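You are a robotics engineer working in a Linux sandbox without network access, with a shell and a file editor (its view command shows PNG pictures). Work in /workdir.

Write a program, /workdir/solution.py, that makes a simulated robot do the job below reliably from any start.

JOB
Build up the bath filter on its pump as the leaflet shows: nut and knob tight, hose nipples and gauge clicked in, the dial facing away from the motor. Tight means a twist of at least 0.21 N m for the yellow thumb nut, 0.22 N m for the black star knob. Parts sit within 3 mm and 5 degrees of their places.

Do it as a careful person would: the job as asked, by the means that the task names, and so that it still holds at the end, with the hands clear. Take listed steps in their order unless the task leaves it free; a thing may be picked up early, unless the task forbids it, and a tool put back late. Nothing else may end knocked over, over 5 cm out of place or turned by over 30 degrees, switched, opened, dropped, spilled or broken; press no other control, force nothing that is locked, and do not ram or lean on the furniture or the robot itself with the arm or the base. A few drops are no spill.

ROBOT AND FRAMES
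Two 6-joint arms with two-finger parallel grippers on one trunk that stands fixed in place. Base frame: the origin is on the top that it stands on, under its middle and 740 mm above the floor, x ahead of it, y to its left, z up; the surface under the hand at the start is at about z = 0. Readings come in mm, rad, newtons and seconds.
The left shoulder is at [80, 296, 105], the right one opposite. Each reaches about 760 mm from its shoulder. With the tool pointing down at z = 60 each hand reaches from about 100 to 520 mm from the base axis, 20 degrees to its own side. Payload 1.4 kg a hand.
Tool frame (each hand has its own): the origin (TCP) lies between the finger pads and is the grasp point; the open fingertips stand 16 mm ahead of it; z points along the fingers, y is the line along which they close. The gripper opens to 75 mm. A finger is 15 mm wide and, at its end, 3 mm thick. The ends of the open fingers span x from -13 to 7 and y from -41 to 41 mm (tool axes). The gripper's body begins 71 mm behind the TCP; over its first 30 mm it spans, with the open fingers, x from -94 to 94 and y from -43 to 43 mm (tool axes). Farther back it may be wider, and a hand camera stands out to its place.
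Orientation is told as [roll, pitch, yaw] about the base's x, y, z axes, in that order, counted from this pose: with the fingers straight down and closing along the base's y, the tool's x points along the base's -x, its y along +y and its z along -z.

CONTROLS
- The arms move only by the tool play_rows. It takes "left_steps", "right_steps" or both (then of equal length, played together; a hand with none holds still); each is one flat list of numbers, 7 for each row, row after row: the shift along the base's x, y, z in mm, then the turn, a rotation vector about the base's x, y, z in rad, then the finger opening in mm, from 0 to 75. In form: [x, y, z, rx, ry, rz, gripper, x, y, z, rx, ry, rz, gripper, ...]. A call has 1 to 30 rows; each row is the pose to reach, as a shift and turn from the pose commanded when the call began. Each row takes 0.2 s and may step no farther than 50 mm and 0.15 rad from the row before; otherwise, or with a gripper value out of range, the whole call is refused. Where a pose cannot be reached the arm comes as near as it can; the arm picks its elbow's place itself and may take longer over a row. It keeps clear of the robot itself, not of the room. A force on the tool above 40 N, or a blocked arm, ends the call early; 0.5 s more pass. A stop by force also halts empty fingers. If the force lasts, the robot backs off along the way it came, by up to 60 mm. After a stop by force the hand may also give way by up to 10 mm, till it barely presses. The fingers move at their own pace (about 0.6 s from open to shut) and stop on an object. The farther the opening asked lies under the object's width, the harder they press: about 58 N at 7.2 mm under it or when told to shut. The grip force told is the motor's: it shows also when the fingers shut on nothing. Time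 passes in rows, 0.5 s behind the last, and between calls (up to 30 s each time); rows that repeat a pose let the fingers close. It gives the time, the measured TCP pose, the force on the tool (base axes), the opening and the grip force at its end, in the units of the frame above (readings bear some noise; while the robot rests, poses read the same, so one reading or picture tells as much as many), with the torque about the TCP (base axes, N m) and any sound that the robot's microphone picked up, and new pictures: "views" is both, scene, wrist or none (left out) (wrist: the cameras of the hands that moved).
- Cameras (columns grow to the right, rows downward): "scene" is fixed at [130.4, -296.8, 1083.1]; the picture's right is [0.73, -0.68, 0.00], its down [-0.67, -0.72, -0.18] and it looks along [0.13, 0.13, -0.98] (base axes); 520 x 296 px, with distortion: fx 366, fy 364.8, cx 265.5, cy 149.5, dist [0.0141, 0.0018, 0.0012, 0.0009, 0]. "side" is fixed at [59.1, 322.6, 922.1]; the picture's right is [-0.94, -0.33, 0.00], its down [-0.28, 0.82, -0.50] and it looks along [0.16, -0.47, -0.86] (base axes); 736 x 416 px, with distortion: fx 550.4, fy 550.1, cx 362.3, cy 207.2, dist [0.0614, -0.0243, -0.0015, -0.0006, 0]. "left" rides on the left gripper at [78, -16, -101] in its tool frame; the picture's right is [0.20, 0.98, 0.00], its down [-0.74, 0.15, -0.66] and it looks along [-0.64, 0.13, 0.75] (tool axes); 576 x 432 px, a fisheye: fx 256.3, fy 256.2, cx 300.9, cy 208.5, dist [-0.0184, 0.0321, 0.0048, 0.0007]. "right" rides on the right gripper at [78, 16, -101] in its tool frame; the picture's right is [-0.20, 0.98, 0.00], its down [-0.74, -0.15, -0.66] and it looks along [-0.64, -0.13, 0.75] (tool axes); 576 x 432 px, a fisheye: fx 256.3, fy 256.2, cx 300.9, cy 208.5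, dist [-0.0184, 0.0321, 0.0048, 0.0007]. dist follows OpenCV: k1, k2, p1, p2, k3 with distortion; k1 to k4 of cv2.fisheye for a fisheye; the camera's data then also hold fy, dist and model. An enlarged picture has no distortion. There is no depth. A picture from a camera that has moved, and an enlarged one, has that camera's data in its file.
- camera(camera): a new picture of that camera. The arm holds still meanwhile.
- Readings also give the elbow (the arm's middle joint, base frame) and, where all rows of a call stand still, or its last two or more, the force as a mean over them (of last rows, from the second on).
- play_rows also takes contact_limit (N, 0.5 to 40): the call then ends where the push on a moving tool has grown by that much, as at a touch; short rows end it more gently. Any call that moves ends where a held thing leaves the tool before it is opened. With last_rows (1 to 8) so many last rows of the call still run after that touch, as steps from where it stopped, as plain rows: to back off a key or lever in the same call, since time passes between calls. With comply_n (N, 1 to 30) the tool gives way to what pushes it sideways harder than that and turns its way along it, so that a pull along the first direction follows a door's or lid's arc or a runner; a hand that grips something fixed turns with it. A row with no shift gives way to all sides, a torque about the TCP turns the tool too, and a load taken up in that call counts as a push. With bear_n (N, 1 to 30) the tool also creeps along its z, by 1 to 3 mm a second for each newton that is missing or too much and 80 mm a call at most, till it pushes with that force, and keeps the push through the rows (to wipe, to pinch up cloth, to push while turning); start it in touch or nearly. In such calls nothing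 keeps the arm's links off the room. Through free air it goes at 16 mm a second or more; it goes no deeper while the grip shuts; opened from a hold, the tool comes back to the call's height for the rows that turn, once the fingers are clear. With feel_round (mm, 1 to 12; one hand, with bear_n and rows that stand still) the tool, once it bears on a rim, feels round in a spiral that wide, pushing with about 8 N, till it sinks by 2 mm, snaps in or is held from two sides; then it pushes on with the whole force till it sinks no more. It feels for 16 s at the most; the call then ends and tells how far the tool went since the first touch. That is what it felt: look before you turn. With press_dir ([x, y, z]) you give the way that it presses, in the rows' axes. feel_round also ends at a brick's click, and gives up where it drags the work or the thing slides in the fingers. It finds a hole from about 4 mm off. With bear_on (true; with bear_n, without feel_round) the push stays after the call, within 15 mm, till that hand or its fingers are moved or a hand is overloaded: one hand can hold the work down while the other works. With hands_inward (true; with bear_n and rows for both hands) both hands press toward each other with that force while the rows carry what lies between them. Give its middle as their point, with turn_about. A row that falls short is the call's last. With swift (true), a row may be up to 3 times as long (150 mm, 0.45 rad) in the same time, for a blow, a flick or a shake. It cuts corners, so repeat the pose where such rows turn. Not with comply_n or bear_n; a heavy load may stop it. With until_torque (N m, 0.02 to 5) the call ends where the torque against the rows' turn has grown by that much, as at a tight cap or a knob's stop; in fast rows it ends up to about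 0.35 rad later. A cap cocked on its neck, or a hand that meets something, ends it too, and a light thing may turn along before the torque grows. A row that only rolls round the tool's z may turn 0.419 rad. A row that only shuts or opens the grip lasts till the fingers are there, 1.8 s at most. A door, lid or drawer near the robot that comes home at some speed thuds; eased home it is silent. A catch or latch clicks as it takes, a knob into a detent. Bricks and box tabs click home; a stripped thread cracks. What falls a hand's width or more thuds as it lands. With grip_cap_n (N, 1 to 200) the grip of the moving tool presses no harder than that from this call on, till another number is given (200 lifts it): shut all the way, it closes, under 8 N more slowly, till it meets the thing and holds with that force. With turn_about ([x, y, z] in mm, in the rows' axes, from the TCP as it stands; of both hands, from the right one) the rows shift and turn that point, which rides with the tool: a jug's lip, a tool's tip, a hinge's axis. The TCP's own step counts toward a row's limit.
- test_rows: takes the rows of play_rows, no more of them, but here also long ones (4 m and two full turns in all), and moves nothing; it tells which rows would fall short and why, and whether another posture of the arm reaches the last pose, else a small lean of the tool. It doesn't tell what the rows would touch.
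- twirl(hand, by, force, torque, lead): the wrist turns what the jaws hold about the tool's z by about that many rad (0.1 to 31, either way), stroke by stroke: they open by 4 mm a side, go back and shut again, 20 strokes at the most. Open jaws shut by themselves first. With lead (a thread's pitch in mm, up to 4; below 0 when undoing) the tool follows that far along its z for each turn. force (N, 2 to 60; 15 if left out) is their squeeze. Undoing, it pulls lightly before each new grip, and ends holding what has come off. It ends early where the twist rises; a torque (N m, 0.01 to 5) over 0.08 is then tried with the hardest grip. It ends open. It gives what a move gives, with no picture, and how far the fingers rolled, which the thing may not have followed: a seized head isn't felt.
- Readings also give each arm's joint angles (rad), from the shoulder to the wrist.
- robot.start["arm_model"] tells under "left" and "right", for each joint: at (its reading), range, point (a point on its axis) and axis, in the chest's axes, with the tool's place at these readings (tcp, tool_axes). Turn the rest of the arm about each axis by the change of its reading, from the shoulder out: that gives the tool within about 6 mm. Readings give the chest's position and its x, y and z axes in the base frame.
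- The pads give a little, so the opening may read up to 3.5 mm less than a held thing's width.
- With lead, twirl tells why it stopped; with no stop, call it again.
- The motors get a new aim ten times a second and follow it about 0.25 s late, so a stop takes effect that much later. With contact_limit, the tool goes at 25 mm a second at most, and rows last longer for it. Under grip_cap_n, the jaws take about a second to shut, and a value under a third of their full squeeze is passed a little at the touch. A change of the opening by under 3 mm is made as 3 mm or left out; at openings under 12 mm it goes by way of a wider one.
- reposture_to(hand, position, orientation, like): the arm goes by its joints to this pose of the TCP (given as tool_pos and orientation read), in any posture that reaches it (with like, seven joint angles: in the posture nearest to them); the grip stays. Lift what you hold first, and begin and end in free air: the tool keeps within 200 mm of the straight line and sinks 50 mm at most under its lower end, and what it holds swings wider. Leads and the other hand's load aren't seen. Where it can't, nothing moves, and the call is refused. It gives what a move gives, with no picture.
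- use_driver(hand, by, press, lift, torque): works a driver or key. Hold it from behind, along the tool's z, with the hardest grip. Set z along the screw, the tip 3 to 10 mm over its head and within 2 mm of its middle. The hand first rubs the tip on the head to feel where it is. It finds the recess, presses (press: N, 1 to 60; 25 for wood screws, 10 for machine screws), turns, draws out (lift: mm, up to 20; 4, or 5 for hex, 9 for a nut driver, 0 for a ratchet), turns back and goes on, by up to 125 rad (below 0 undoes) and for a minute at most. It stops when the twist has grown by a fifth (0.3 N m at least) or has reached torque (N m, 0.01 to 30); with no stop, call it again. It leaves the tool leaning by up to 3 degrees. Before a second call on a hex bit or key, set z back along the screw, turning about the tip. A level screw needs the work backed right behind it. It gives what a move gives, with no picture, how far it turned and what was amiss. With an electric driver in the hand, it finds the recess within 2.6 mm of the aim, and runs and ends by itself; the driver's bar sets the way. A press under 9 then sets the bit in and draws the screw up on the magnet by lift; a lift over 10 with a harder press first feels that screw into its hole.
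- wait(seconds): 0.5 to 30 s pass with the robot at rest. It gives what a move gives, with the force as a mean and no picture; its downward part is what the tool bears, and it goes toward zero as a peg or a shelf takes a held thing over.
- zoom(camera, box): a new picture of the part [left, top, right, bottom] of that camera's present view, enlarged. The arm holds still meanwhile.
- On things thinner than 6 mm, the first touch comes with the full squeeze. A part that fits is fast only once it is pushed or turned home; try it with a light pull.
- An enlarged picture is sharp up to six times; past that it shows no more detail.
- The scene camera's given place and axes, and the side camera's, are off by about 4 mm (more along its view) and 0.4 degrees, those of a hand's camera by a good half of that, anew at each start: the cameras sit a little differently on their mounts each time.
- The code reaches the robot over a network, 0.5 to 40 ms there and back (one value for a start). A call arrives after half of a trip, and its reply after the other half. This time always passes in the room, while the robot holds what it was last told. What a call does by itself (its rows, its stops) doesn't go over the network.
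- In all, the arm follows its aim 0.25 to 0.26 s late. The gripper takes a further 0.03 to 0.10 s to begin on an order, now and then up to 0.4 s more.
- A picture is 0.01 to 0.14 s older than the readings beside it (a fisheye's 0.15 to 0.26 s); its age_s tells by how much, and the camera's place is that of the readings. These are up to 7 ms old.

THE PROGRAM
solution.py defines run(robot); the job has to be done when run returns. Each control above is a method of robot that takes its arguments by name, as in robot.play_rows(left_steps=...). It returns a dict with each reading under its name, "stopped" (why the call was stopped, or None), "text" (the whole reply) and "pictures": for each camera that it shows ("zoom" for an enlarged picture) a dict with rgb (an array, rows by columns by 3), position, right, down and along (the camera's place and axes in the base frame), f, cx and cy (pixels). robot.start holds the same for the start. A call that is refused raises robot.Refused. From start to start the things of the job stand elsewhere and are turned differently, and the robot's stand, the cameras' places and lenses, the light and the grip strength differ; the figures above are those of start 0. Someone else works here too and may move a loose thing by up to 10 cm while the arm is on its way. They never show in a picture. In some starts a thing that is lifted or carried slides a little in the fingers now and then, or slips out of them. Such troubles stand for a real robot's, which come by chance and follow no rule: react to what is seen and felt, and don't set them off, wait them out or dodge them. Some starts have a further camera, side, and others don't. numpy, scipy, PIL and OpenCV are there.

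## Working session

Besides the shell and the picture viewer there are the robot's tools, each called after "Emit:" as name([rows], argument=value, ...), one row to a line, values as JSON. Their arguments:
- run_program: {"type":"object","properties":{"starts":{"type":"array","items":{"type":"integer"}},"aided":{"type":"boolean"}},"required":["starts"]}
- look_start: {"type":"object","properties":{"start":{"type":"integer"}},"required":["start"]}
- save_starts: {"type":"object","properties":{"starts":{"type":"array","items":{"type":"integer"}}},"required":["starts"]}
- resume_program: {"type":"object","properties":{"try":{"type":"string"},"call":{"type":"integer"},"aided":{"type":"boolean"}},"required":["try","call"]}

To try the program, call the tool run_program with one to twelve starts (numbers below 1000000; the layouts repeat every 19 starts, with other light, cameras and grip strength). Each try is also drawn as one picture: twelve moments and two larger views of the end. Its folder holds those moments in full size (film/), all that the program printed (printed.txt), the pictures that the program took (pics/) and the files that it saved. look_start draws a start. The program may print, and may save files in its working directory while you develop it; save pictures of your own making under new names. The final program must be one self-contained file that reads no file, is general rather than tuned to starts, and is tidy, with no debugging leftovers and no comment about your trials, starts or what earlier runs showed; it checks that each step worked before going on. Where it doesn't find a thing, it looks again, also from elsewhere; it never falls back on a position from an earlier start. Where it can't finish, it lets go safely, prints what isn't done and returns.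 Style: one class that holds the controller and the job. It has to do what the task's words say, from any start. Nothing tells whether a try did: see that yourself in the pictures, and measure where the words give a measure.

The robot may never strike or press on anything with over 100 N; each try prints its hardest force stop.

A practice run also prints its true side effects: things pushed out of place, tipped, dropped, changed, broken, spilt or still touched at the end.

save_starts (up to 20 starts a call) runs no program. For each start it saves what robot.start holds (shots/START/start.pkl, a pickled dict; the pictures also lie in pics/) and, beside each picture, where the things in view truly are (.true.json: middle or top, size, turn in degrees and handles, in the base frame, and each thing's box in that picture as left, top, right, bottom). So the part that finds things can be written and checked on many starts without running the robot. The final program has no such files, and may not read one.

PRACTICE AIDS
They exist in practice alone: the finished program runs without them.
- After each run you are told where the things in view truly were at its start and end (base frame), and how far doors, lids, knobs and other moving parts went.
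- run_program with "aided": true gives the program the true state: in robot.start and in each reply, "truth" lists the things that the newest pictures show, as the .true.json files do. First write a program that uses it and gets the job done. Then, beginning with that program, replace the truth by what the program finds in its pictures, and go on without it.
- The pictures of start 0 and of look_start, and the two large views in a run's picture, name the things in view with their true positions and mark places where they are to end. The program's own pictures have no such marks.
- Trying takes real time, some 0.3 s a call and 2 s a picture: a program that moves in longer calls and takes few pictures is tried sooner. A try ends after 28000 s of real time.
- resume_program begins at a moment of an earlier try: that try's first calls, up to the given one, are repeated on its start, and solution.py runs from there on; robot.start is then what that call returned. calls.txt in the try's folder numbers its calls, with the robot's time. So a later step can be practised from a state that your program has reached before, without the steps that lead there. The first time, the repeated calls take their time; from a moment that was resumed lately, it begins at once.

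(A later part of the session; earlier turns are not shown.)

```bash
cd /workdir && cat dev/p3_shapes.py dev/p2_vision.py
```

```text
# The parts stand upright as they are fitted, with the foot at the origin.

DIAL = 46.3
PLUG_LENGTH = 15.1
PLUG = piece([(0, 3.75), (1.6, 5.0), (PLUG_LENGTH, 5.0)])
SHAPES = {
    "disc": [piece(bevelled(0, 8.05, 23, 0.55), bore=bevelled(0, 8.05, 6.47, -0.85))],
    "nut": [piece(bevelled(0, 13.9, 15.8, 0.55), bore=bevelled(0, 13.9, 6.35, -0.85))],
    "sleeve": [piece([(0, 29.6), (80, 29.6)], bore=[(0, 27), (80, 27)], clear=True)],
    "lid": [piece([(0, 23), (6, 26)]), piece([(5.95, 29.5), (13, 29.5), (14, 28.45)], bore=[(14, 5.05)])],
    "knob": [piece([(0, 8.9), (17.3, 8.9)]), piece([(17.3, 16.93), (27, 16.93), (28.2, 16.05)], lobes=6, depth=1.47)],
    "nipple": [PLUG, piece([(PLUG_LENGTH, 9.5), (29.2, 9.5)]), piece([(29.2, 4.85), (33.45, 4.85)]),
               piece([(33.45, 6.22), (40.5, 4.8)]), piece([(40.5, 6.22), (47.5, 4.8)]),
               piece([(47.5, 6.22), (54, 4.86)], rings=[(54, 3.48)])],
    "gauge": [PLUG, piece([(PLUG_LENGTH, 7.5), (27.7, 7.5)]),
              piece([(-9.9, 20), (9.9, 20)], pose(DIAL * UP, rotation([0, np.pi / 2, 0])), rings=[(9.9, 18)])],
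}


def edges_of(kind):
    return lambda eye: outline(SHAPES[kind], eye)


# The pump's frame has its origin under the rod, x toward the motor and y toward the two rings.

DECK = 50.0
ROD_TOP = 152.5
PORTS = {"red nipple": (21, 60), "blue nipple": (-21, 60), "gauge": (0, -61.9)}
DECK_CORNERS = [(-42.9, -85.8, DECK), (42.9, -85.8, DECK), (42.9, 82, DECK), (-42.9, 82, DECK)]
DECK_EDGES = np.vstack([ring((*port, DECK), 5.07, 20) for port in PORTS.values()]
                       + [ring((side, 60, DECK + 0.15), 12.8, 40) for side in (-21, 21)]
                       + [line(DECK_CORNERS[k - 1], DECK_CORNERS[k], 30) for k in range(4)])


# The hand, in its tool frame

def finger_corners(side, opening):
    """The tip, the outer near edge, the inner near edge's end and the inner far edge."""
    corners = np.array([(7, -0.1, 16), (7, 2.85, 16), (7, 7.65, -10.9), (7, 19.85, -40), (7, 2.6, -40),
                        (-4.8, -0.1, 16), (-36.1, 1.15, -20)])
    return (corners + (0, opening / 2, 0)) * (1, side, 1)


def finger_edges(opening):
    spans = ((0, 1, 3), (1, 2, 20), (2, 3, 14), (5, 0, 8), (5, 6, 20))
    return np.vstack([line(*finger_corners(side, opening)[[a, b]], count)
                      for side in (-1, 1) for a, b, count in spans])


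def hand_hulls(opening):
    """Convex solids that together hide what the hand hides."""
    hulls = [np.array([(x, y, z) for x in (-94, 8) for y in (-60, 0, 60) for z in (-58, -90)])]
    for side in (-1, 1):
        corners = finger_corners(side, opening)
        base = (np.array([(7, 2, -60), (7, 26, -60), (-94, 2, -56), (-94, 20, -56)]) + (0, opening / 2, 0))
        hulls += [corners[[0, 1, 2, 4, 5, 6]], np.vstack([corners[[2, 3, 4, 6]], base * (1, side, 1)])]
    return hulls


def hand_probes(opening, camera):
    """Balls (x, y, z, radius) that fill the hand. The fingertips may come nearer to things."""
    probes = []
    for z, far, thick, radius in ((16, -4.8, 2.9, -5), (8, -12, 4.3, -5), (0, -19, 5.7, -4.5), (-10, -27, 7.5, -4.5),
                                  (-22, -38, 12, -4), (-36, -55, 18, -3.5), (-52, -92, 23, -2)):
        for x in np.linspace(far, 7, int(2 + (7 - far) / 11)):
            probes += [(x, side * (opening / 2 + y), z, radius) for side in (-1, 1) for y in (0, thick)]
    probes += [(x, y, -73, 7) for x in np.linspace(-86, 0, 9) for y in np.linspace(-36, 36, 7)]
    probes += [(-44, 0, -115, 32), (-44, 0, -170, 38), (*(camera + (7, 0, -8)), 18)]
    probes += [(*point, 9) for point in np.linspace((-10, 0, -123), camera + (0, 0, -12), 7)]
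    return np.array(probes, float)


def link_probes(points):
    """Balls that fill the upper arm, the forearm and the wrist, from the joints' points."""
    spans = ((1, 2, 6, 48), (2, 3, 6, 45), (3, 4, 2, 42))
    return np.vstack([np.c_[np.linspace(points[a], points[b], count + 1)[1:], np.full(count, radius)]
                      for a, b, count, radius in spans])


def shape_probes(kind):
    points = np.vstack(hull_points(SHAPES[kind]))
    return np.c_[points, np.full(len(points), -6.0)]


# Solids that the arms keep clear of: boxes whose upright edges may be rounded

def block(frame, low, high, rounding=0.0):
    low, high = np.array(low, float), np.array(high, float)
    return invert(frame @ pose((low + high) / 2)), (high - low) / 2, rounding


def post(frame, radius, low, high):
    return block(frame, (-radius, -radius, low), (radius, radius, high), radius)


def shape_solids(kind, frame, margin=0.0):
    pieces = SHAPES[kind][:2] + [piece([(29, 6), (54, 6)])] if kind == "nipple" else SHAPES[kind]
    return [post(frame @ part.frame, part.profile[:, 1].max() + part.depth + margin,
                 part.profile[0, 0] - margin, part.profile[-1, 0] + margin) for part in pieces]


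def solid_corners(solid):
    frame, half, rounding = solid
    rim = ring(UP * 0, rounding, 16)[:, :3]
    return carry(invert(frame), np.vstack([(rim + np.sign(rim + 1e-9 * ring(UP * 0, 1, 16)[:, :3]) * (half - rounding))
                                           * (1, 1, 0) + UP * side * half for side in (-1, 1)]))


def packed(solids):
    return tuple(np.array(column) for column in zip(*solids))


def gaps(solids, probes):
    """The least gap between the balls and each of the packed solids."""
    frames, halves, roundings = solids
    local = np.abs(frames[:, :3, :3] @ probes[:, :3].T + frames[:, :3, 3:]) - halves[..., None]
    x, y, z = local[:, 0] + roundings[:, None], local[:, 1] + roundings[:, None], local[:, 2]
    side = np.hypot(np.maximum(x, 0), np.maximum(y, 0)) + np.minimum(np.maximum(x, y), 0) - roundings[:, None]
    gap = np.hypot(np.maximum(side, 0), np.maximum(z, 0)) + np.minimum(np.maximum(side, z), 0)
    return (gap - probes[:, 3]).min(1)


def blocked(solids, eye, points):
    """Which of the points the packed solids hide from the eye."""
    frames, halves, roundings = solids
    start = (frames[:, :3, :3] @ eye + frames[:, :3, 3])[..., None]
    way = frames[:, :3, :3] @ (points - eye).T + 1e-9
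    depth = np.abs(halves[..., None] / way)
    enter, leave = np.maximum((-start / way - depth).max(1), 0), np.minimum((-start / way + depth).min(1), 1)
    nearest = np.clip(-(start * way)[:, :2].sum(1) / (way[:, :2] ** 2).sum(1), enter, leave)
    radius = np.hypot(*(halves[:, :2].T - roundings)) + roundings
    return ((enter < leave) & (np.linalg.norm((start + nearest[:, None] * way)[:, :2], axis=1) < radius[:, None])).any(0)


def screens(solids):
    """Solids as they hide things: a little wider than they are, and a little lower than what stands on them."""
    return packed([(frame, half + (1, 1, -1), rounding + (rounding > 0)) for frame, half, rounding in solids])


def pump_solids(pump):
    motor = pump @ pose((0, 0, 30), rotation([0, np.pi / 2, 0]))
    return [block(pump, (-43, -86, -9), (43, 82, DECK)), post(motor, 29.5, 43, 120),
            block(pump, (-12, -104, -9), (12, 100, 8)), post(pump, 26, 0, 56),
            post(pump, 6, 0, 121), post(pump, 4, 0, ROD_TOP)]


BENCH = [(-380, -600, 0), (400, -600, 0), (400, 640, 0), (-380, 640, 0)]


def bench_solids(pump):
    """The bench, the walls behind and beside it and what stands at the next work place."""
    return [block(np.eye(4), (-2000, -2000, -500), (2000, 2000, 0)),
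            block(pump, (400, -2000, -500), (900, 2000, 2000)), block(pump, (-2000, 638, -500), (2000, 900, 2000)),
            block(pump, (-90, -385, -9), (80, -325, 26)), block(pump, (-90, -900, -9), (95, -465, 45)),
            block(pump, (160, -1000, -9), (400, -500, 275))]


def stand_solids(feet, mast=260):
    solids = [post(np.eye(4), 54, -9, 110), post(np.eye(4), 30, 0, mast)]
    for foot in feet.values():
        solids += [block(pose(foot), (-37, -102, -9), (37, 102, 10)), post(pose(foot), 55, 0, 150)]
    return solids


def leaflet_solids(frame):
    """Its frame stands on the middle of the sheet's lower edge, with x pointing behind the sheet."""
    return [block(frame @ pose(axes=rotation([0, LEAFLET_LEAN, 0])), (-2, -213, -20), (40, 213, 310)),
            block(frame, (150, -213, -9), (195, 213, 268))]


LEAFLET_LEAN = 29 * DEG


# Cameras

def camera_pose(picture):
    u, _, vt = np.linalg.svd(np.array([picture["right"], picture["down"], picture["along"]], float).T)
    return pose(picture["position"], u @ vt)


def project(lens, camera, points):
    """Pixels of points in the base frame; points behind the camera land far outside."""
    x, y, z = carry(invert(camera), np.atleast_2d(points)).T
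    if lens.get("model") == "fisheye":
        radius = np.hypot(x, y) + 1e-9
        angle = np.arctan2(radius, z)
        gain = angle * np.polyval(np.r_[lens["dist"][::-1], 1], np.minimum(angle, 1.4) ** 2) / radius
        x, y = x * gain, y * gain
    else:
        x, y = np.clip([x, y] / np.maximum(z, 1.0), -8, 8)
        if lens.get("model") == "radial":
            k1, k2, p1, p2, k3 = lens["dist"]
            r2 = np.minimum(x * x + y * y, 1.5)
            gain = 1 + k1 * r2 + k2 * r2 ** 2 + k3 * r2 ** 3
            x, y = (x * gain + 2 * p1 * x * y + p2 * (r2 + 2 * x * x),
                    y * gain + 2 * p2 * x * y + p1 * (r2 + 2 * y * y))
    return np.c_[lens["f"] * x + lens["cx"], lens.get("fy", lens["f"]) * y + lens["cy"]]


def sample(image, pixels):
    pixels = np.asarray(pixels, np.float32)
    if not pixels.size:
        return np.zeros(pixels.shape[:-1] + image.shape[2:], image.dtype)
    grid = pixels if pixels.ndim == 3 else pixels[None]
    values = cv2.remap(image, grid[..., 0], grid[..., 1], cv2.INTER_LINEAR, borderMode=cv2.BORDER_REPLICATE)
    return values if pixels.ndim == 3 else values[0]


def within(image, pixels, margin=2):
    limit = np.array(image.shape[1::-1]) - 1 - margin
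    return ((pixels >= margin) & (pixels <= limit)).all(-1)


def tones(rgb, blur=1.0):
    """Log brightness and two log colour ratios: edges in them hardly depend on the light."""
    r, g, b = np.log(cv2.GaussianBlur(rgb.astype(np.float32), (0, 0), blur) + 20).transpose(2, 0, 1)
    return np.dstack([(r + g + b) / 3, 1.2 * (r - b), 1.2 * (g - (r + b) / 2)])


# Shapes. A piece is a turned profile of (height, radius), with a bore or rings of the same form, or with lobes.

def piece(profile, frame=np.eye(4), bore=(), rings=(), lobes=0, depth=0.0, clear=False):
    return SimpleNamespace(profile=np.array(profile, float), frame=frame, bore=np.array(bore, float),
                           rings=[*bore, *rings], lobes=lobes, depth=depth, clear=clear)


def bevelled(low, high, radius, bevel):
    return [(low, radius - bevel), (low + abs(bevel), radius), (high - abs(bevel), radius), (high, radius - bevel)]


def ring(centre, radius, count, lobes=0, depth=0.0):
    """Points of a level ring with their tangents."""
    angle = (np.arange(count) + 0.5) * 2 * np.pi / count
    curve = [(radius + depth * np.cos(lobes * a))[:, None] * np.c_[np.cos(a), np.sin(a), 0 * a]
             for a in (angle, angle + 1e-3)]
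    return np.c_[curve[0] + centre, unit(curve[1] - curve[0])]


def line(start, end, count):
    start, end = np.array(start, float), np.array(end, float)
    share = (np.arange(count)[:, None] + 0.5) / count
    return np.c_[start + share * (end - start), np.tile(unit(end - start), (count, 1))]


def moved_edges(frame, edges):
    return np.c_[carry(frame, edges[:, :3]), edges[:, 3:] @ frame[:3, :3].T]


def inside(pieces, points):
    result = np.zeros(points.shape[:-1], bool)
    for part in pieces:
        if not part.clear:
            x, y, z = np.moveaxis(carry(invert(part.frame), points), -1, 0)
            wall = np.interp(z, *part.profile.T) + part.depth * np.cos(part.lobes * np.arctan2(y, x))
            radius = np.hypot(x, y)
            hole = np.interp(z, *part.bore.T) + 0.05 if len(part.bore) else -1
            result |= ((z > part.profile[0, 0] + 0.05) & (z < part.profile[-1, 0] - 0.05)
                       & (radius < wall - 0.05) & (radius > hole))
    return result


def outline(pieces, eye):
    """The edges of a shape that are seen from `eye`, all in the shape's frame."""
    edges = []
    for part in pieces:
        own = []
        seen_from = carry(invert(part.frame), eye)
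        for height, radius in part.profile:
            own.append(ring(UP * height, radius, int(16 + 2 * radius), part.lobes, part.depth))
        own += [ring(UP * height, radius, int(16 + 2 * radius)) for height, radius in part.rings]
        for (low, r0), (high, r1) in zip(part.profile[:-1], part.profile[1:]):
            if high - low > 2.5 and not part.lobes:
                taper = (r1 - r0) / (high - low)
                cosine = (r0 + taper * (seen_from[2] - low)) / (np.hypot(*seen_from[:2]) + 1e-9)
                if abs(cosine) < 0.95:
                    for sign in (-1, 1):
                        out = heading(bearing(seen_from) + sign * np.arccos(cosine))
                        own.append(line(r0 * out + low * UP, r1 * out + high * UP, int(2 + (high - low) / 2)))
        edges.append(moved_edges(part.frame, np.vstack(own)))
    edges = np.vstack(edges)
    sight = unit(eye - edges[:, :3])
    rays = edges[:, None, :3] + sight[:, None] * np.geomspace(0.4, 70, 26)[:, None]
    return edges[~inside(pieces, rays).any(1)]


def hull_points(pieces):
    """Points that span each piece."""
    return [carry(part.frame, np.vstack([ring(UP * height, radius + part.depth, 16)[:, :3]
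                                         for height, radius in part.profile])) for part in pieces]


# Fitting a shape to the edges in a picture

def cover(view, solids, margin=1.5):
    """Marks as hidden what the convex solids (points in the base frame) cover in the view."""
    for points in solids:
        depth = carry(invert(view.camera), points)[:, 2]
        if depth.max() < 5:
            continue
        pixels = project(view.lens, view.camera, points[depth >= 5])
        hull = cv2.convexHull(np.round(pixels).astype(np.int32))
        cv2.fillConvexPoly(view.hidden, hull, 1)
        width = 2 * margin * view.lens["f"] / max(np.median(depth), 60)
        cv2.polylines(view.hidden, [hull], True, 1, int(width + 2))


def seen_edges(view, shape, frame):
    """A shape's visible edge points: in the base frame, as pixels, and their normals there."""
    edges = moved_edges(frame, shape(carry(invert(frame), view.camera[:3, 3])))
    pixels = project(view.lens, view.camera, edges[:, :3])
    along = unit(project(view.lens, view.camera, edges[:, :3] + 0.05 * edges[:, 3:]) - pixels)
    keep = within(view.hidden, pixels, 4) & (sample(view.hidden, pixels) == 0)
    if view.screens:
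        keep &= ~blocked(view.screens, view.camera[:3, 3], edges[:, :3])
    return edges[keep, :3], pixels[keep], np.c_[along[:, 1], -along[:, 0]][keep]


def nearest_edges(view, pixels, normals, reach):
    """How far along each normal the best edge lies, and how distinct it is (0 to 1)."""
    steps = np.arange(-reach - 2, reach + 2.01, max(0.5, reach / 14))
    along = np.c_[-normals[:, 1], normals[:, 0]]
    scan = pixels[:, None] + steps[:, None] * normals[:, None]
    profile = sum(sample(view.tones, scan + side * along[:, None]) for side in (-2, 0, 2)) / 3
    slope = np.linalg.norm(np.gradient(profile, steps, axis=1), axis=2)
    peak = (slope >= np.roll(slope, 1, 1)) & (slope >= np.roll(slope, -1, 1))
    worth = peak * np.minimum(slope, 0.03 + 0.3 * slope) * np.exp(-0.5 * (steps / (0.7 * reach + 0.5)) ** 2)
    best = worth[:, 1:-1].argmax(1) + 1
    before, top, after = (slope[np.arange(len(best)), best + k] for k in (-1, 0, 1))
    fine = np.clip(0.5 * (before - after) / np.minimum(before - 2 * top + after, -1e-9), -1, 1)
    return steps[best] + fine * (steps[1] - steps[0]), np.clip(top / view.grain - 1, 0, 2) / 2


def best_shift(view, pixels, normals, reach):
    """The shift in pixels at which most of the edge points fall on edges that run their way."""
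    stride = max(1.0, reach / 24)
    if stride not in view.slopes:
        smooth = cv2.GaussianBlur(view.tones, (0, 0), 0.7 * stride)
        dy, dx = np.gradient(smooth, axis=(0, 1))
        view.slopes[stride] = np.dstack([(dx * dx).sum(2), (dx * dy).sum(2), (dy * dy).sum(2)]) * (1 + stride ** 2 / 2)
    span = np.arange(-reach, reach + 0.01, stride)
    shifts = np.stack(np.meshgrid(span, span), -1).reshape(-1, 2)
    pick = np.linspace(0, len(pixels) - 1, min(len(pixels), 140)).astype(int)
    xx, xy, yy = np.moveaxis(sample(view.slopes[stride], shifts[:, None] + pixels[pick]), -1, 0)
    nx, ny = normals[pick].T
    across = xx * nx * nx + 2 * xy * nx * ny + yy * ny * ny
    worth = np.maximum(2 * across - xx - yy, 0)
    worth = (worth / (worth + 0.03 ** 2)).mean(1) * (1 - 0.1 * (shifts ** 2).sum(1) / reach ** 2)
    return shifts[worth.argmax()]


def fit(view, shape, guess, spread, search=0.0, reach=2.5, start=np.zeros(6)):
    """Fits a shape's pose to a view, from a guess with a 6 x 6 covariance.

    It first slides the outline by up to `search` mm and then follows edges within `reach` mm.
    """
    scale = view.lens["f"] / np.linalg.norm(guess[:3, 3] - view.camera[:3, 3])
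    prior = np.linalg.inv(spread)
    result = SimpleNamespace(pose=nudged(guess, start), step=start, spread=spread, support=0.0, count=0, surprise=0.0)
    ranges = np.maximum(np.geomspace(reach, 0.4, 6) * scale, 1.5)
    for turn, span in enumerate(np.r_[[2.0] * bool(search), ranges]):
        points, pixels, normals = seen_edges(view, shape, result.pose)
        if len(points) < 15:
            result.support = 0.0
            return result
        if search and turn == 0:
            offset = normals @ best_shift(view, pixels, normals, np.ceil(search * scale))
            distinct = np.ones(len(points))
        else:
            offset, distinct = nearest_edges(view, pixels, normals, span)
        target = (pixels * normals).sum(1) + offset
        local = carry(invert(result.pose), points)
        noise = max(0.4, 0.08 * scale) * np.sqrt(max(len(points) / 40, 1))
        for again in range(3):
            points = carry(result.pose, local)
            miss = (project(view.lens, view.camera, points) * normals).sum(1) - target
            pull = np.stack([(project(view.lens, view.camera, points + 0.01 * axis) * normals).sum(1)
                             - target - miss for axis in np.eye(3)], 1) / 0.01
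            slopes = np.c_[pull, np.cross(points - result.pose[:3, 3], pull)]
            width = np.inf if search and turn == 0 else max(span / (2 + again), 0.6)
            weight = distinct / (1 + (miss / width) ** 2) ** 2 / noise ** 2
            if search and turn == 0:
                weight = weight / 25
            information = slopes.T @ (weight[:, None] * slopes) + prior
            result.step = result.step - np.linalg.solve(information, slopes.T @ (weight * miss) + prior @ result.step)
            result.pose = nudged(guess, result.step)
    result.spread = np.linalg.inv(information)
    result.count = len(points)
    result.support = float(np.mean(distinct * (np.abs(miss) < max(0.9, 0.25 * scale))))
    result.surprise = float(np.sqrt(result.step @ prior @ result.step))
    return result


def merit(found):
    return found.support - 0.002 * found.surprise ** 2


def best_fit(view, shape, guess, spread, search, enough, tries, reach=2.5):
    """Fits from the guess, and then from poses that lie in its line of sight, till a fit has enough support."""
    centre = carry(guess, shape(carry(invert(guess), view.camera[:3, 3]))[:, :3].mean(0))
    across = np.linalg.svd((centre - view.camera[:3, 3])[None])[2][1:] @ lever(centre - guess[:3, 3])[:3]
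    starts = np.random.default_rng(0).normal(0, 1.5, (tries // 2, 6)) @ np.linalg.cholesky(spread).T
    starts -= starts @ across.T @ np.linalg.solve(across @ spread @ across.T, across @ spread)
    best = fit(view, shape, guess, spread, search, reach)
    for start in np.stack([starts, -starts], 1).reshape(-1, 6):
        if best.support < enough:
            best = max(best, fit(view, shape, guess, spread, search, reach, start), key=merit)
    return best


def make_view(picture, camera):
    shades = tones(picture["rgb"])
    grain = np.median(np.linalg.norm(np.diff(shades, axis=1), axis=2))
    return SimpleNamespace(lens=picture, camera=camera, tones=shades, grain=float(np.clip(grain, 0.004, 0.012)),
                           hidden=np.zeros(shades.shape[:2], np.uint8), screens=(), slopes={})


def plan_view(shots, low, high):
    """Joins pictures (with their camera poses) from one place into a view straight down on a piece of the bench."""
    eye = shots[0][1][:3, 3]
    camera = pose(eye, np.diag([1.0, -1.0, -1.0]))
    x, y = np.meshgrid(np.arange(low[0], high[0], PLAN_STEP), np.arange(high[1], low[1], -PLAN_STEP))
    rgb, hidden = np.zeros(x.shape + (3,), np.uint8), np.ones(x.shape, np.uint8)
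    for picture, place in shots:
        pixels = project(picture, place, np.c_[x.ravel(), y.ravel(), np.zeros(x.size)]).reshape(x.shape + (2,))
        shown = within(picture["rgb"], pixels, 0)
        rgb[shown], hidden[shown] = sample(picture["rgb"], pixels)[shown], 0
    view = make_view({"rgb": rgb, "f": eye[2] / PLAN_STEP, "cx": (eye[0] - low[0]) / PLAN_STEP,
                      "cy": (high[1] - eye[1]) / PLAN_STEP}, camera)
    view.hidden = cv2.dilate(hidden, np.ones((5, 5), np.uint8))
    return view


def unproject(view, pixel, height):
    """The point at that height which a pixel of a plan view shows."""
    lens, eye = view.lens, view.camera[:3, 3]
    return eye + np.array([pixel[0] - lens["cx"], lens["cy"] - pixel[1], -lens["f"]]) * (eye[2] - height) / lens["f"]


def peaks(score, least, apart, most=40):
    """The pixels at which a score is highest within its surroundings, the best first."""
    rows, columns = np.nonzero((score >= ndimage.maximum_filter(score, 2 * int(apart) + 1)) & (score > least))
    return np.c_[columns, rows][np.argsort(-score[rows, columns])[:most]]
```

```bash
cd /workdir && cat dev/p1_math.py tools/devrun.py tools/fake.py tools/exp2.py tools/ins.py
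```

```text
"""Builds up the bath filter on its pump, as the leaflet shows.

Lengths are in mm and angles in rad. A pose is a 4 x 4 matrix in the base frame.
"""
from types import SimpleNamespace

import cv2
import numpy as np
from scipy import ndimage
from scipy.sparse.csgraph import dijkstra
from scipy.spatial.transform import Rotation

DEG = np.pi / 180
UP = np.array([0.0, 0.0, 1.0])
HANDS = ("left", "right")
PLAN_STEP = 1.5


# Poses

def rotation(vector):
    return Rotation.from_rotvec(vector).as_matrix()


def rotvec(matrix):
    return Rotation.from_matrix(matrix).as_rotvec()


def pose(place=(0, 0, 0), axes=np.eye(3)):
    result = np.eye(4)
    result[:3, :3], result[:3, 3] = axes, place
    return result


def flat_pose(x, y, z, yaw):
    return pose((x, y, z), rotation(UP * yaw))


def invert(frame):
    return pose(-frame[:3, :3].T @ frame[:3, 3], frame[:3, :3].T)


def carry(frame, points):
    return np.asarray(points, float) @ frame[:3, :3].T + frame[:3, 3]


def nudged(frame, step):
    """The frame shifted by step[:3] and turned about its own origin by step[3:]."""
    return pose(frame[:3, 3] + step[:3], rotation(step[3:]) @ frame[:3, :3])


def shifted(frame, shift):
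    return pose(frame[:3, 3] + shift, frame[:3, :3])


def swung(frame, about, turn):
    """The frame turned by a rotation vector about a point."""
    spin = rotation(turn)
    return pose(about + spin @ (frame[:3, 3] - about), spin @ frame[:3, :3])


def step_between(start, end):
    return np.r_[end[:3, 3] - start[:3, 3], rotvec(end[:3, :3] @ start[:3, :3].T)]


def size(step):
    return np.linalg.norm(step[:3]) + 40 * np.linalg.norm(step[3:])


def lever(arm):
    """Maps a small step of a body to the step of its point that lies `arm` away."""
    result = np.eye(6)
    result[:3, 3:] = np.cross(np.eye(3), arm).T
    return result


def both(axes):
    return np.kron(np.eye(2), axes)


def unit(vector):
    return vector / (np.linalg.norm(vector, axis=-1, keepdims=True) + 1e-12)


def bearing(vector):
    return np.arctan2(vector[1], vector[0])


def heading(yaw):
    return np.array([np.cos(yaw), np.sin(yaw), 0.0])


def wrapped(angle, period=2 * np.pi):
    return (angle + period / 2) % period - period / 2


def tool_yaw(tool):
    return bearing(tool[:3, 1]) - np.pi / 2


def tool_axes(yaw, lean):
    """Fingers closing level, leaning from straight down toward the heading `yaw`."""
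    return rotation(UP * yaw) @ rotation([0, -lean, 0]) @ np.diag([-1.0, 1.0, -1.0])


# The arm: swing, shoulder, elbow, wrist pitch, wrist yaw and roll

SHOULDER = (20.0, 105.0)
UPPER_ARM = 264.0
FOREARM = (245.0, 60.0)
WRIST_LINK = 74.05
WRIST_TO_TCP = np.array([44.07, 0.0, 166.3])
LEVEL_TOOL = np.array([[0.0, 0, 1], [0, 1, 0], [-1, 0, 0]])
JOINT_RANGE = np.array([[-2.58, 2.58], [-1.535, 2.05], [0.04, 3.05], [-1.535, 1.535],
                        [-1.535, 1.535], [-2.055, 2.055]])


def forward(base, joints):
    """The tool's pose, and a point on each joint's axis with that axis, for an arm that stands at `base`."""
    swing, shoulder, elbow, pitch, yaw, roll = joints
    out, side = heading(swing), heading(swing + np.pi / 2)
    slope = shoulder + elbow - np.pi / 2
    points = [0 * UP, SHOULDER[0] * out + SHOULDER[1] * UP]
    points.append(points[1] + UPPER_ARM * (np.sin(shoulder) * out + np.cos(shoulder) * UP))
    points.append(points[2] + FOREARM[0] * (np.cos(slope) * out - np.sin(slope) * UP)
                  + FOREARM[1] * (np.sin(slope) * out + np.cos(slope) * UP))
    ahead = np.cos(slope + pitch) * out - np.sin(slope + pitch) * UP
    above = np.sin(slope + pitch) * out + np.cos(slope + pitch) * UP
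    wrist = points[3] + WRIST_LINK * ahead
    along = np.cos(yaw) * ahead - np.sin(yaw) * side
    across = np.sin(yaw) * ahead + np.cos(yaw) * side
    axes = np.array([np.sin(roll) * across - np.cos(roll) * above,
                     np.cos(roll) * across + np.sin(roll) * above, along]).T
    return (base @ pose(wrist + axes @ WRIST_TO_TCP, axes), carry(base, points + [wrist, wrist]),
            np.array([UP, side, side, side, -above, along]) @ base[:3, :3].T)


def inverse(base, tool):
    """The joint angles for a pose of the tool; None beyond the arm's length."""
    tool = invert(base) @ tool
    wrist = tool[:3, 3] - tool[:3, :3] @ WRIST_TO_TCP
    swing = bearing(wrist)
    out, side = heading(swing), heading(swing + np.pi / 2)
    along = tool[:3, 2]
    dip = np.arctan2(-along[2], along @ out)
    yaw = -np.arcsin(np.clip(along @ side, -1, 1))
    above = np.sin(dip) * out + np.cos(dip) * UP
    roll = np.arctan2(tool[:3, 1] @ above, -tool[:3, 0] @ above)
    reach = wrist @ out - SHOULDER[0] - WRIST_LINK * np.cos(dip)
    rise = wrist[2] - SHOULDER[1] + WRIST_LINK * np.sin(dip)
    forearm = np.hypot(*FOREARM)
    cosine = (reach ** 2 + rise ** 2 - UPPER_ARM ** 2 - forearm ** 2) / (2 * UPPER_ARM * forearm)
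    if abs(cosine) > 0.995:
        return None
    bend = np.arccos(cosine)
    shoulder = np.arctan2(reach, rise) - np.arctan2(forearm * np.sin(bend), UPPER_ARM + forearm * cosine)
    elbow = bend + np.arctan2(FOREARM[1], FOREARM[0])
    return np.array([swing, shoulder, elbow, dip - (shoulder + elbow - np.pi / 2), yaw, roll])


def joint_room(joints):
    """How far the joints stay from their limits; below 0 where the pose is out of reach."""
    if joints is None:
        return -1.0
    return min((joints - JOINT_RANGE[:, 0]).min(), (JOINT_RANGE[:, 1] - joints).min())


def joint_errors(joints):
    """Maps an arm's unknowns (six zero errors, three gives under weight) to joint errors."""
    tool, points, axes = forward(np.eye(4), joints)
    centres = np.array([points[1:3].mean(0), points[2:4].mean(0), points[4], points[4] + 70 * tool[:3, 2]])
    weights = np.array([15.0, 10.0, 8.0, 7.0])
    result = np.c_[np.eye(6), np.zeros((6, 3))]
    for k in range(3):
        arms = np.cross(centres[k:] - points[k + 1], -UP) @ axes[k + 1]
        result[k + 1, 6 + k] = weights[k:] @ arms / 1000
    return result


def jacobian(base, joints, point):
    _, points, axes = forward(base, joints)
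    return np.vstack([np.cross(axes, point - points).T, axes.T])
"""Development wrapper: logging, overlays and checkpoints around the job code."""
import os,sys,pickle,time,json
os.environ.setdefault('OMP_NUM_THREADS','1')
sys.path.insert(0,'/workdir/tools')
import lib
from lib import *
import builtins
_V=[None]
def print(*a,**k):
    if PROXY[0] is None: return builtins.print(*a,**k)
    if _V[0] is None: _V[0]=open('v.txt','a',buffering=1)
    builtins.print(*a,file=_V[0])
def say(*a):
    builtins.print(*a)
    if PROXY[0] is not None: print('!!',*a)
lib.print=say
class Proxy:
    def __init__(s,robot): s.r=robot; s.start=robot.start; s.Refused=robot.Refused; s.n=0; s.log=[]; s.truth=robot.start.get('truth'); s.verbose=False; s.spent={}
    def __getattr__(s,name):
        def f(**k):
            t=time.time(); r=getattr(s.r,name)(**k); s.n+=1; c=s.spent.setdefault(name,[0,0]); c[0]+=1; c[1]+=time.time()-t
            if r.get('truth') is not None: s.truth=r['truth']
            s.log.append((s.n,name,k,{a:b for a,b in r.items() if a not in('pictures',)}))
            if r.get('stopped'): print(f'   [{s.n}] STOP',r['stopped'])
            for l in r['text'].split('\n'):
                if any(w in l.lower() for w in('sound','click','thud','crack','heard','short')): print(f'   [{s.n}] TEXT',l)
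            return r
        return f
FITS=[]; PROXY=[None]
_fit=lib.best_fit
def logged_fit(view,shape,guess,spread,search,enough,tries,reach=2.5):
    f=_fit(view,shape,guess,spread,search,enough,tries,reach); who=sys._getframe(1).f_code.co_name
    if who in('<genexpr>','<listcomp>'): who=sys._getframe(2).f_code.co_name
    if who in('find_pump','sleeve_pose') or PROXY[0] is None: return f
    n=PROXY[0].n; k=len(FITS)
    loc=sys._getframe(1).f_locals; part=loc.get('part'); nm=getattr(part,'kind','')
    print(f'   [{n}] fit{k} {who} {nm} step',f.step[:3],np.degrees(f.step[3:]),'sup %.2f n %d sur %.1f'%(f.support,f.count,f.surprise))
    FITS.append(dict(n=n,who=who,name=nm,kind=getattr(part,'kind',''),lens={a:b for a,b in view.lens.items() if a!='rgb'},camera=view.camera,hidden=np.packbits(view.hidden),screens=view.screens,guess=guess,spread=spread,search=search,reach=reach,pose=f.pose,support=f.support,width=PROXY[0].b.width(view.hand) if hasattr(view,'hand') else 0))
    rgb=view.lens['rgb']; im=overlay(view.lens,view.camera,[(shape,f.pose,(0,255,0))],gain=float(np.clip(110/rgb.mean(),1,2.2)),view=view)
    cs,_=cv2.findContours(view.hidden,cv2.RETR_LIST,cv2.CHAIN_APPROX_SIMPLE); cv2.drawContours(im,cs,-1,(255,0,255),1)
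    cv2.putText(im,f'{who} {nm} {f.support:.2f}',(4,im.shape[0]-8),0,.6,(0,255,255),2)
    cv2.imwrite(f'f{k:03d}.jpg',im)
    if not os.path.exists(f'r{n:04d}.npy'): pass
    return f
lib.best_fit=best_fit=logged_fit
def begin(robot,resume=None):
    p=Proxy(robot); PROXY[0]=p
    if resume:
        d=pickle.load(open(resume,'rb')); b=Builder.__new__(Builder); b.__dict__.update(d['b']); b.robot=p; p.n=d['n']
        b.state.update({k:v for k,v in robot.start.items() if k!='pictures'})
    else: b=Builder(p)
    p.b=b
    return b,p
def checkpoint(b,tag=''):
    p=b.robot; pickle.dump(dict(n=p.n,b={k:v for k,v in b.__dict__.items() if k not in('robot','survey')}),open(f'cp{p.n}.pkl','wb'))
    print(f'== checkpoint {p.n} t={b.state["t"]} {tag}')
def finish(b):
    pickle.dump(dict(fits=FITS,log=b.robot.log),open('log.pkl','wb'))
    for h in HANDS:
        e=b.errors[b.unknowns(h)]; print('errors',h,np.degrees(e[:9]),e[9:12],np.degrees(e[12:15]),'base',e[15:18],np.degrees(e[18:]))
    print('scene_error',b.scene_error[:2,3],'pump',None if b.pump is None else b.pump[:2,3])
    print('time',{k:(v[0],round(v[1])) for k,v in b.robot.spent.items()},'cpu %d'%time.process_time())
NAMES={'blue filter grid':('blue grid','disc'),'white filter disc':('white disc','disc'),'black carbon disc':('carbon disc','disc'),'steel press plate':('steel plate','disc'),'clear filter sleeve':('sleeve','sleeve'),'grey filter lid':('lid','lid'),'yellow thumb nut':('nut','nut'),'black star knob':('knob','knob'),'red hose nipple':('red nipple','nipple'),'blue hose nipple':('blue nipple','nipple'),'pressure gauge':('gauge','gauge')}
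def truth_things(start):
    import glob
    T={}
    for f in glob.glob(f'/workdir/shots/{start}/pics/*.true.json'):
        for t in json.load(open(f))['things']: T[(t['name'],tuple(t['centre']))]=t
    return list(T.values())
def truth_pose(t):
    name,kind=NAMES[t['name']]; c=t['centre']
    if kind in('nipple','gauge'):
        return flat_pose(c[0],c[1],9.7 if kind=='nipple' else 10,(t['yaw']-90)*DEG)@pose(axes=rotation([0,np.pi/2,0]))@pose((0,0,-27 if kind=='nipple' else -33.4))
    return flat_pose(c[0],c[1],0,0)
def use_truth(b,start):
    for t in truth_things(start):
        if t['name'] in NAMES:
            name,kind=NAMES[t['name']]; b.parts.append(SimpleNamespace(name=name,kind=kind,tint=TINT[name],pose=truth_pose(t),fitted=False,score=1.0,tone=np.array([0,0,name=='white disc'])))
        c=t['centre']
        if t['name']=='fittings holder': b.pump=flat_pose(c[0],c[1],0,(t['yaw']+90)*DEG)@pose((5,355,0))
        if t['name']=='filter leaflet': b.leaflet=flat_pose(c[0],c[1],0,(t['yaw']+90)*DEG)@pose((-97,0,0))
def report(b,h,tag=''):
    s=b.state; print(f'  {tag} t={s["t"]} tool',b.tool(h)[:3,3],'F',s[h+'_force'],'T',s[h+'_wrist_torque'],'w',s[h+'_grip_width'],s[h+'_finger_force'])

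TINT={'blue grid':'blue','white disc':'light','carbon disc':'dark','steel plate':'light','sleeve':'clear','lid':'light','nut':'yellow','knob':'dark','red nipple':'red','blue nipple':'blue','gauge':'dark'}
def inventory(b):
    print('pump',b.pump[:2,3],round(np.degrees(bearing(b.pump[:3,0]))),'leaflet',b.leaflet is not None)
    print('parts',' | '.join('%s %s %d,%d %.2f'%(q.tint,q.kind,*middle(q)[:2],q.score)+(' h%d'%np.degrees(bearing(-q.pose[:3,2])) if q.kind in FITTINGS else '') for q in b.loose()))
_plan=Builder.plan
def logged_plan(self,step,parts):
    t=time.time(); p=_plan(self,step,parts)
    print('PLAN',step.name,middle(p.part)[:2],p.hand,'lean',p.way.lean,'cost %.1f'%p.cost,'' if p.spot is None else 'via %s'%carry(p.spot,UP*MIDDLE[step.kind])[:2],'(%.1fs)'%(time.time()-t))
    return p
Builder.plan=logged_plan

def traced(name):
    f=getattr(Builder,name)
    def g(self,*a,**k):
        r=f(self,*a,**k)
        print('  [%d] t=%.0f %s ->'%(getattr(self.robot,'n',0),self.state['t'],name),*[('%.2f'%x if isinstance(x,float) else x) for x in (r if isinstance(r,tuple) else [r]) if not isinstance(x,(np.ndarray,SimpleNamespace))],
              *( ['%s lean %.0f turn %.0f cost %.1f'%(r.hand,r.lean/DEG,r.turn/DEG,r.cost)] if name=='plan_turn' else []))
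        return r
    setattr(Builder,name,g)
for _n in('overlook','pick','lower','insert','see_standing','plan_turn','straddle','put_down','recover','screw','push_home','aim'): traced(_n)
_do=Builder.do
def logged_do(self,step):
    checkpoint(self,step.name); _do(self,step)
Builder.do=logged_do
_note=Builder.note
def logged_note(self,view):
    _note(self,view); inventory(self) if self.pump is not None else None
    cv2.imwrite('plan%d.jpg'%self.robot.n,view.lens['rgb'][...,::-1]) if PROXY[0] is not None else None
Builder.note=logged_note
def whole(robot,resume=None):
    import traceback
    b,p=begin(robot,resume); t0=time.time()
    if resume: b.survey=lambda:None
    try: b.build()
    except Exception: say(traceback.format_exc()[-900:])
    b.__dict__.pop('survey',None)
    finish(b); say('left:',len(b.steps),'real %d s'%(time.time()-t0))
"""The job on a kinematic stand-in with perfect sight: finds dead ends of the planners."""
import sys; sys.path.insert(0,'/workdir/tools')
from mock import *
import devrun
LAY=pickle.load(open('/workdir/tools/layouts.pkl','rb'))
class FakeRobot:
    class Refused(Exception): pass
    n=0
    def test_rows(self,**k): return {'text':'every row is in reach'}
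class Fake(Builder):
    noise=1.5
    def call(self,control,**k):
        h='left' if 'left_steps' in k else 'right'; rows=np.reshape(k[h+'_steps'],(-1,7)); self.robot.n+=1
        d=np.diff(np.vstack([np.zeros(6),rows[:,:6]]),axis=0)
        assert len(rows)<=30 and np.linalg.norm(d[:,:3],axis=1).max()<=50 and np.linalg.norm(d[:,3:],axis=1).max()<=.15
        T=nudged(self.reading(h),rows[-1,:6]); self.state['t']+=.2*len(rows)+.5
        self.state[h+'_tool_pos']=T[:3,3]; self.state[h+'_orientation']=Rotation.from_matrix(T[:3,:3]@np.diag([-1.,1,-1])).as_euler('xyz')
        self.state[h+'_grip_width']=rows[-1,6] or self.next_width
        if 'bear_n' in k: self.clicked=True
        return {'stopped':None}
    def see_fingers(self,h): return True
    def see_pump(self,h): return self.pump
    def see_loose(self,h,part,doubt):
        if doubt>3 and not getattr(part,'seen',0):
            part.pose=shifted(swung(part.pose,middle(part),UP*self.rng.normal()*.05),self.rng.normal(size=3)*(1,1,.3)*self.noise); part.seen=1
        return True
    def see_load(self,h): return True
    def see_standing(self,h,part,seat,rises):
        part.pose=flat_pose(*seat[:3,3]+UP*rises[0],bearing(part.pose[:3,0])); return rises[0]
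    def overview(self): return None
    def glance(self,h): return None
    def note(self,v): pass
    def survey(self): pass
    def pick(self,plan):
        self.next_width=plan.way.width; self.trace.append('%s%d%s'%(plan.hand[0],plan.way.lean,'' if plan.spot is None else '*')+':%.0f'%plan.cost)
        return super().pick(plan)
    def straddle(self,step,part,plan):
        self.next_width=plan.width; self.trace.append('(%s%d/%.0f %.0f:%.0f)'%(plan.hand[0],plan.width,plan.lean/DEG,plan.turn/DEG,plan.cost))
        return super().straddle(step,part,plan)
    def screw(self,step,part):
        plan=self.plan_turn(step,part,-140*DEG); self.straddle(step,part,plan); part.pose=self.pump@pose(step.seat)
        self.play(plan.hand,[shifted(self.tool(plan.hand),25*UP)])
def layout(s,seed=0,moved=0):
    b=bare(s); b.__class__=Fake; b.robot=FakeRobot(); b.rng=np.random.default_rng(seed); b.trace=[]
    b.pump,b.leaflet,W=LAY[s]; b.bare[:]=True
    for name,kind,c,hd in W:
        b.parts.append(SimpleNamespace(name=name,kind=kind,tint=TINT[name],pose=resting(kind,c[0],c[1],hd if kind in FITTINGS else 0),fitted=False,shiny=False,score=1.0,tone=np.array([0,0,name=='white disc'])))
    if seed:
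        for h in HANDS: b.errors[b.unknowns(h)[:6]]=b.rng.normal(size=6)*.02
    return b
def skip(b,n):
    for st in STEPS[:n]:
        al=b.candidates(st)[0]; q=max(al,key=lambda q:q.tone[2]); q.fitted=True; q.pose=b.pump@pose(st.seat); b.steps.pop(0)
devrun.print=lambda *a,**k:None
Builder.do=devrun._do
if __name__=='__main__':
    first,seed=int(sys.argv[1]),int(sys.argv[2])
    for s in map(int,sys.argv[3:]):
        b=layout(s,seed); skip(b,first); t0=time.time()
        lib.print=lambda *a:b.trace.append('<<%s>>'%a[0])
        b.build()
        builtins.print(s,' '.join(b.trace)[:900],'| t=%.0f calls %d cpu %.0f'%(b.state['t'],b.robot.n,time.time()-t0),flush=True)
"""Fittings only, with the other hand's camera as a witness."""
from devrun import *
def witness(self,hand,step,seat,near):
    other=HANDS[hand=='left']; part=self.load[hand]; tgt=seat[:3,3]+25*UP
    opts=[(yaw,d,el) for yaw in TURNS for d,el in((200,25),(260,25),(340,25),(260,38),(420,28))]
    tools=[]
    for yaw,d,el in opts:
        lean=(90-el-35)*DEG; ax=tool_axes(yaw,lean); sight=heading(yaw)*np.cos(el*DEG)-UP*np.sin(el*DEG)
        tools.append(pose(tgt-d*sight-ax@self.mount[other][:3,3],ax))
    solids=self.solids(other); eyes=np.array([carry(t,self.mount[other][:3,3]) for t in tools])
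    closing=self.tool(hand)[:3,1]; fw=unit(self.tool(hand)[:3,2]*(1,1,0))
    extra=np.array([d/100+8*(abs(heading(yaw)@(fw if near else closing))) for yaw,d,el in opts])
    extra+=30*blocked(screens(pump_solids(self.pump)),tgt,eyes)+30*np.array([heading(yaw)@fw>0.45 for yaw,d,el in opts])
    cost,k=self.easiest(other,[[t] for t in tools],self.probes(other,OPEN),solids,extra)
    if cost>30 or not self.try_travel(other,tools[k],OPEN): print('WIT none',cost); return
    for _ in range(2): pump=self.see_pump(other)
    if pump is None: print('WIT nopump'); return
    believed=invert(self.seen_pump)@self.tool_then@part.grip
    guess=pump@believed; view=self.look(other,carry(guess,UP*27),50); self.hide(view)
    rel=pump@invert(self.seen_pump)@self.tool_then
    cover(view,[carry(rel,h) for h in hand_hulls(self.width(hand))[1:]])
    sp=np.diag([3,3,3,.06,.06,.06])**2
    f=lib.best_fit(view,edges_of(part.kind),guess,sp,6,.8,12)
    A=np.array([fw,np.cross(UP,fw),UP]); s=unit(guess[:3,3]-view.camera[:3,3])
    print('WIT',step.name,hand,part.way.lean,'sight',A@s,'tip off',A@f.step[:3],'sd',np.sqrt(np.diag(A@f.spread[:3,:3]@A.T)),'turn',np.degrees(A@f.step[3:]),'sup %.2f n %d'%(f.support,f.count),
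          '| believed vs seat',A@(self.seen_pump[:3,:3]@(believed[:3,3]-step.seat)),'fit vs taken',A@rel[:3,:3]@(part.grip[:3,3]-part.taken[:3,3]))
_aim=Builder.aim
def aim(self,hand,step):
    seat,turn=_aim(self,hand,step)
    if self.watched!=step.name:
        self.watched=step.name; self.seen_pump=seat@invert(pose(step.seat)); self.tool_then=self.tool(hand); rel=invert(self.tool(hand))@seat
        witness(self,hand,step,seat,True); witness(self,hand,step,seat,False); self.fold(HANDS[hand=='left'])
        seat=self.tool(hand)@rel
    return seat,turn
Builder.aim=aim
def go(robot):
    import traceback
    b,p=begin(robot); b.watched=None
    try:
        b.survey(); b.steps=b.steps[10:]
        for h in HANDS: b.use(h)
        b.survey=lambda:None; b.build()
    except Exception: say(traceback.format_exc()[-900:])
    b.__dict__.pop('survey',None); finish(b)
import sys,glob,re; sys.path.insert(0,'/workdir/tools')
from mock import *
for r in sorted(glob.glob(f'/workdir/runs/{sys.argv[1]}_*')):
    L=pickle.load(open(r+'/log.pkl','rb')); st={}; log={}
    for n,name,k,rep in L['log']: st=st|rep; log[n]=(name,k,st)
    aim=None; step=''; seq=0; lean=''
    for l in open(r+'/v.txt'):
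        m=re.match(r'== checkpoint \d+ t=\S+ (.*)',l)
        if m: step=m.group(1)
        m=re.match(r'PLAN.*\] (\w+) lean (\S+)',l)
        if m: hand,lean=m.groups(); seq=0
        m=re.match(r'\s*\[(\d+)\] t=\S+ (aim|insert) -> (\S+)',l)
        if not m: continue
        if m.group(2)=='aim': aim=int(m.group(1)); continue
        seq+=1
        if seq>1 and m.group(3)=='False': continue
        s0=log[aim][2]; o=''
        ax=Rotation.from_euler('xyz',s0[hand+'_orientation']).as_matrix()@np.diag([-1.,1,-1]); fw=unit(ax[:,2]*(1,1,0)); A=np.array([fw,np.cross(UP,fw),UP])
        f=[f for f in L['fits'] if f['n']==aim][-1]; tip=invert(pose(s0[hand+'_tool_pos'],ax))
        def tipat(s): return carry(pose(s[hand+'_tool_pos'],Rotation.from_euler('xyz',s[hand+'_orientation']).as_matrix()@np.diag([-1.,1,-1])),f['pose'][:3,3])
        ends=[A@(tipat(log[n][2])-tipat(s0)) for n in range(aim+1,int(m.group(1)))]
        fit_move=A@ax@(f['pose'][:3,3]-f['guess'][:3,3])
        print(r[-2:],step[:5],hand[0],lean,'try',seq,m.group(3)[0],'tip went',np.round(ends[0],1) if ends else '',np.round(ends[-1],1) if len(ends)>1 else '','| fit moved tip',np.round(fit_move,1),'%.2f'%f['support'])
```

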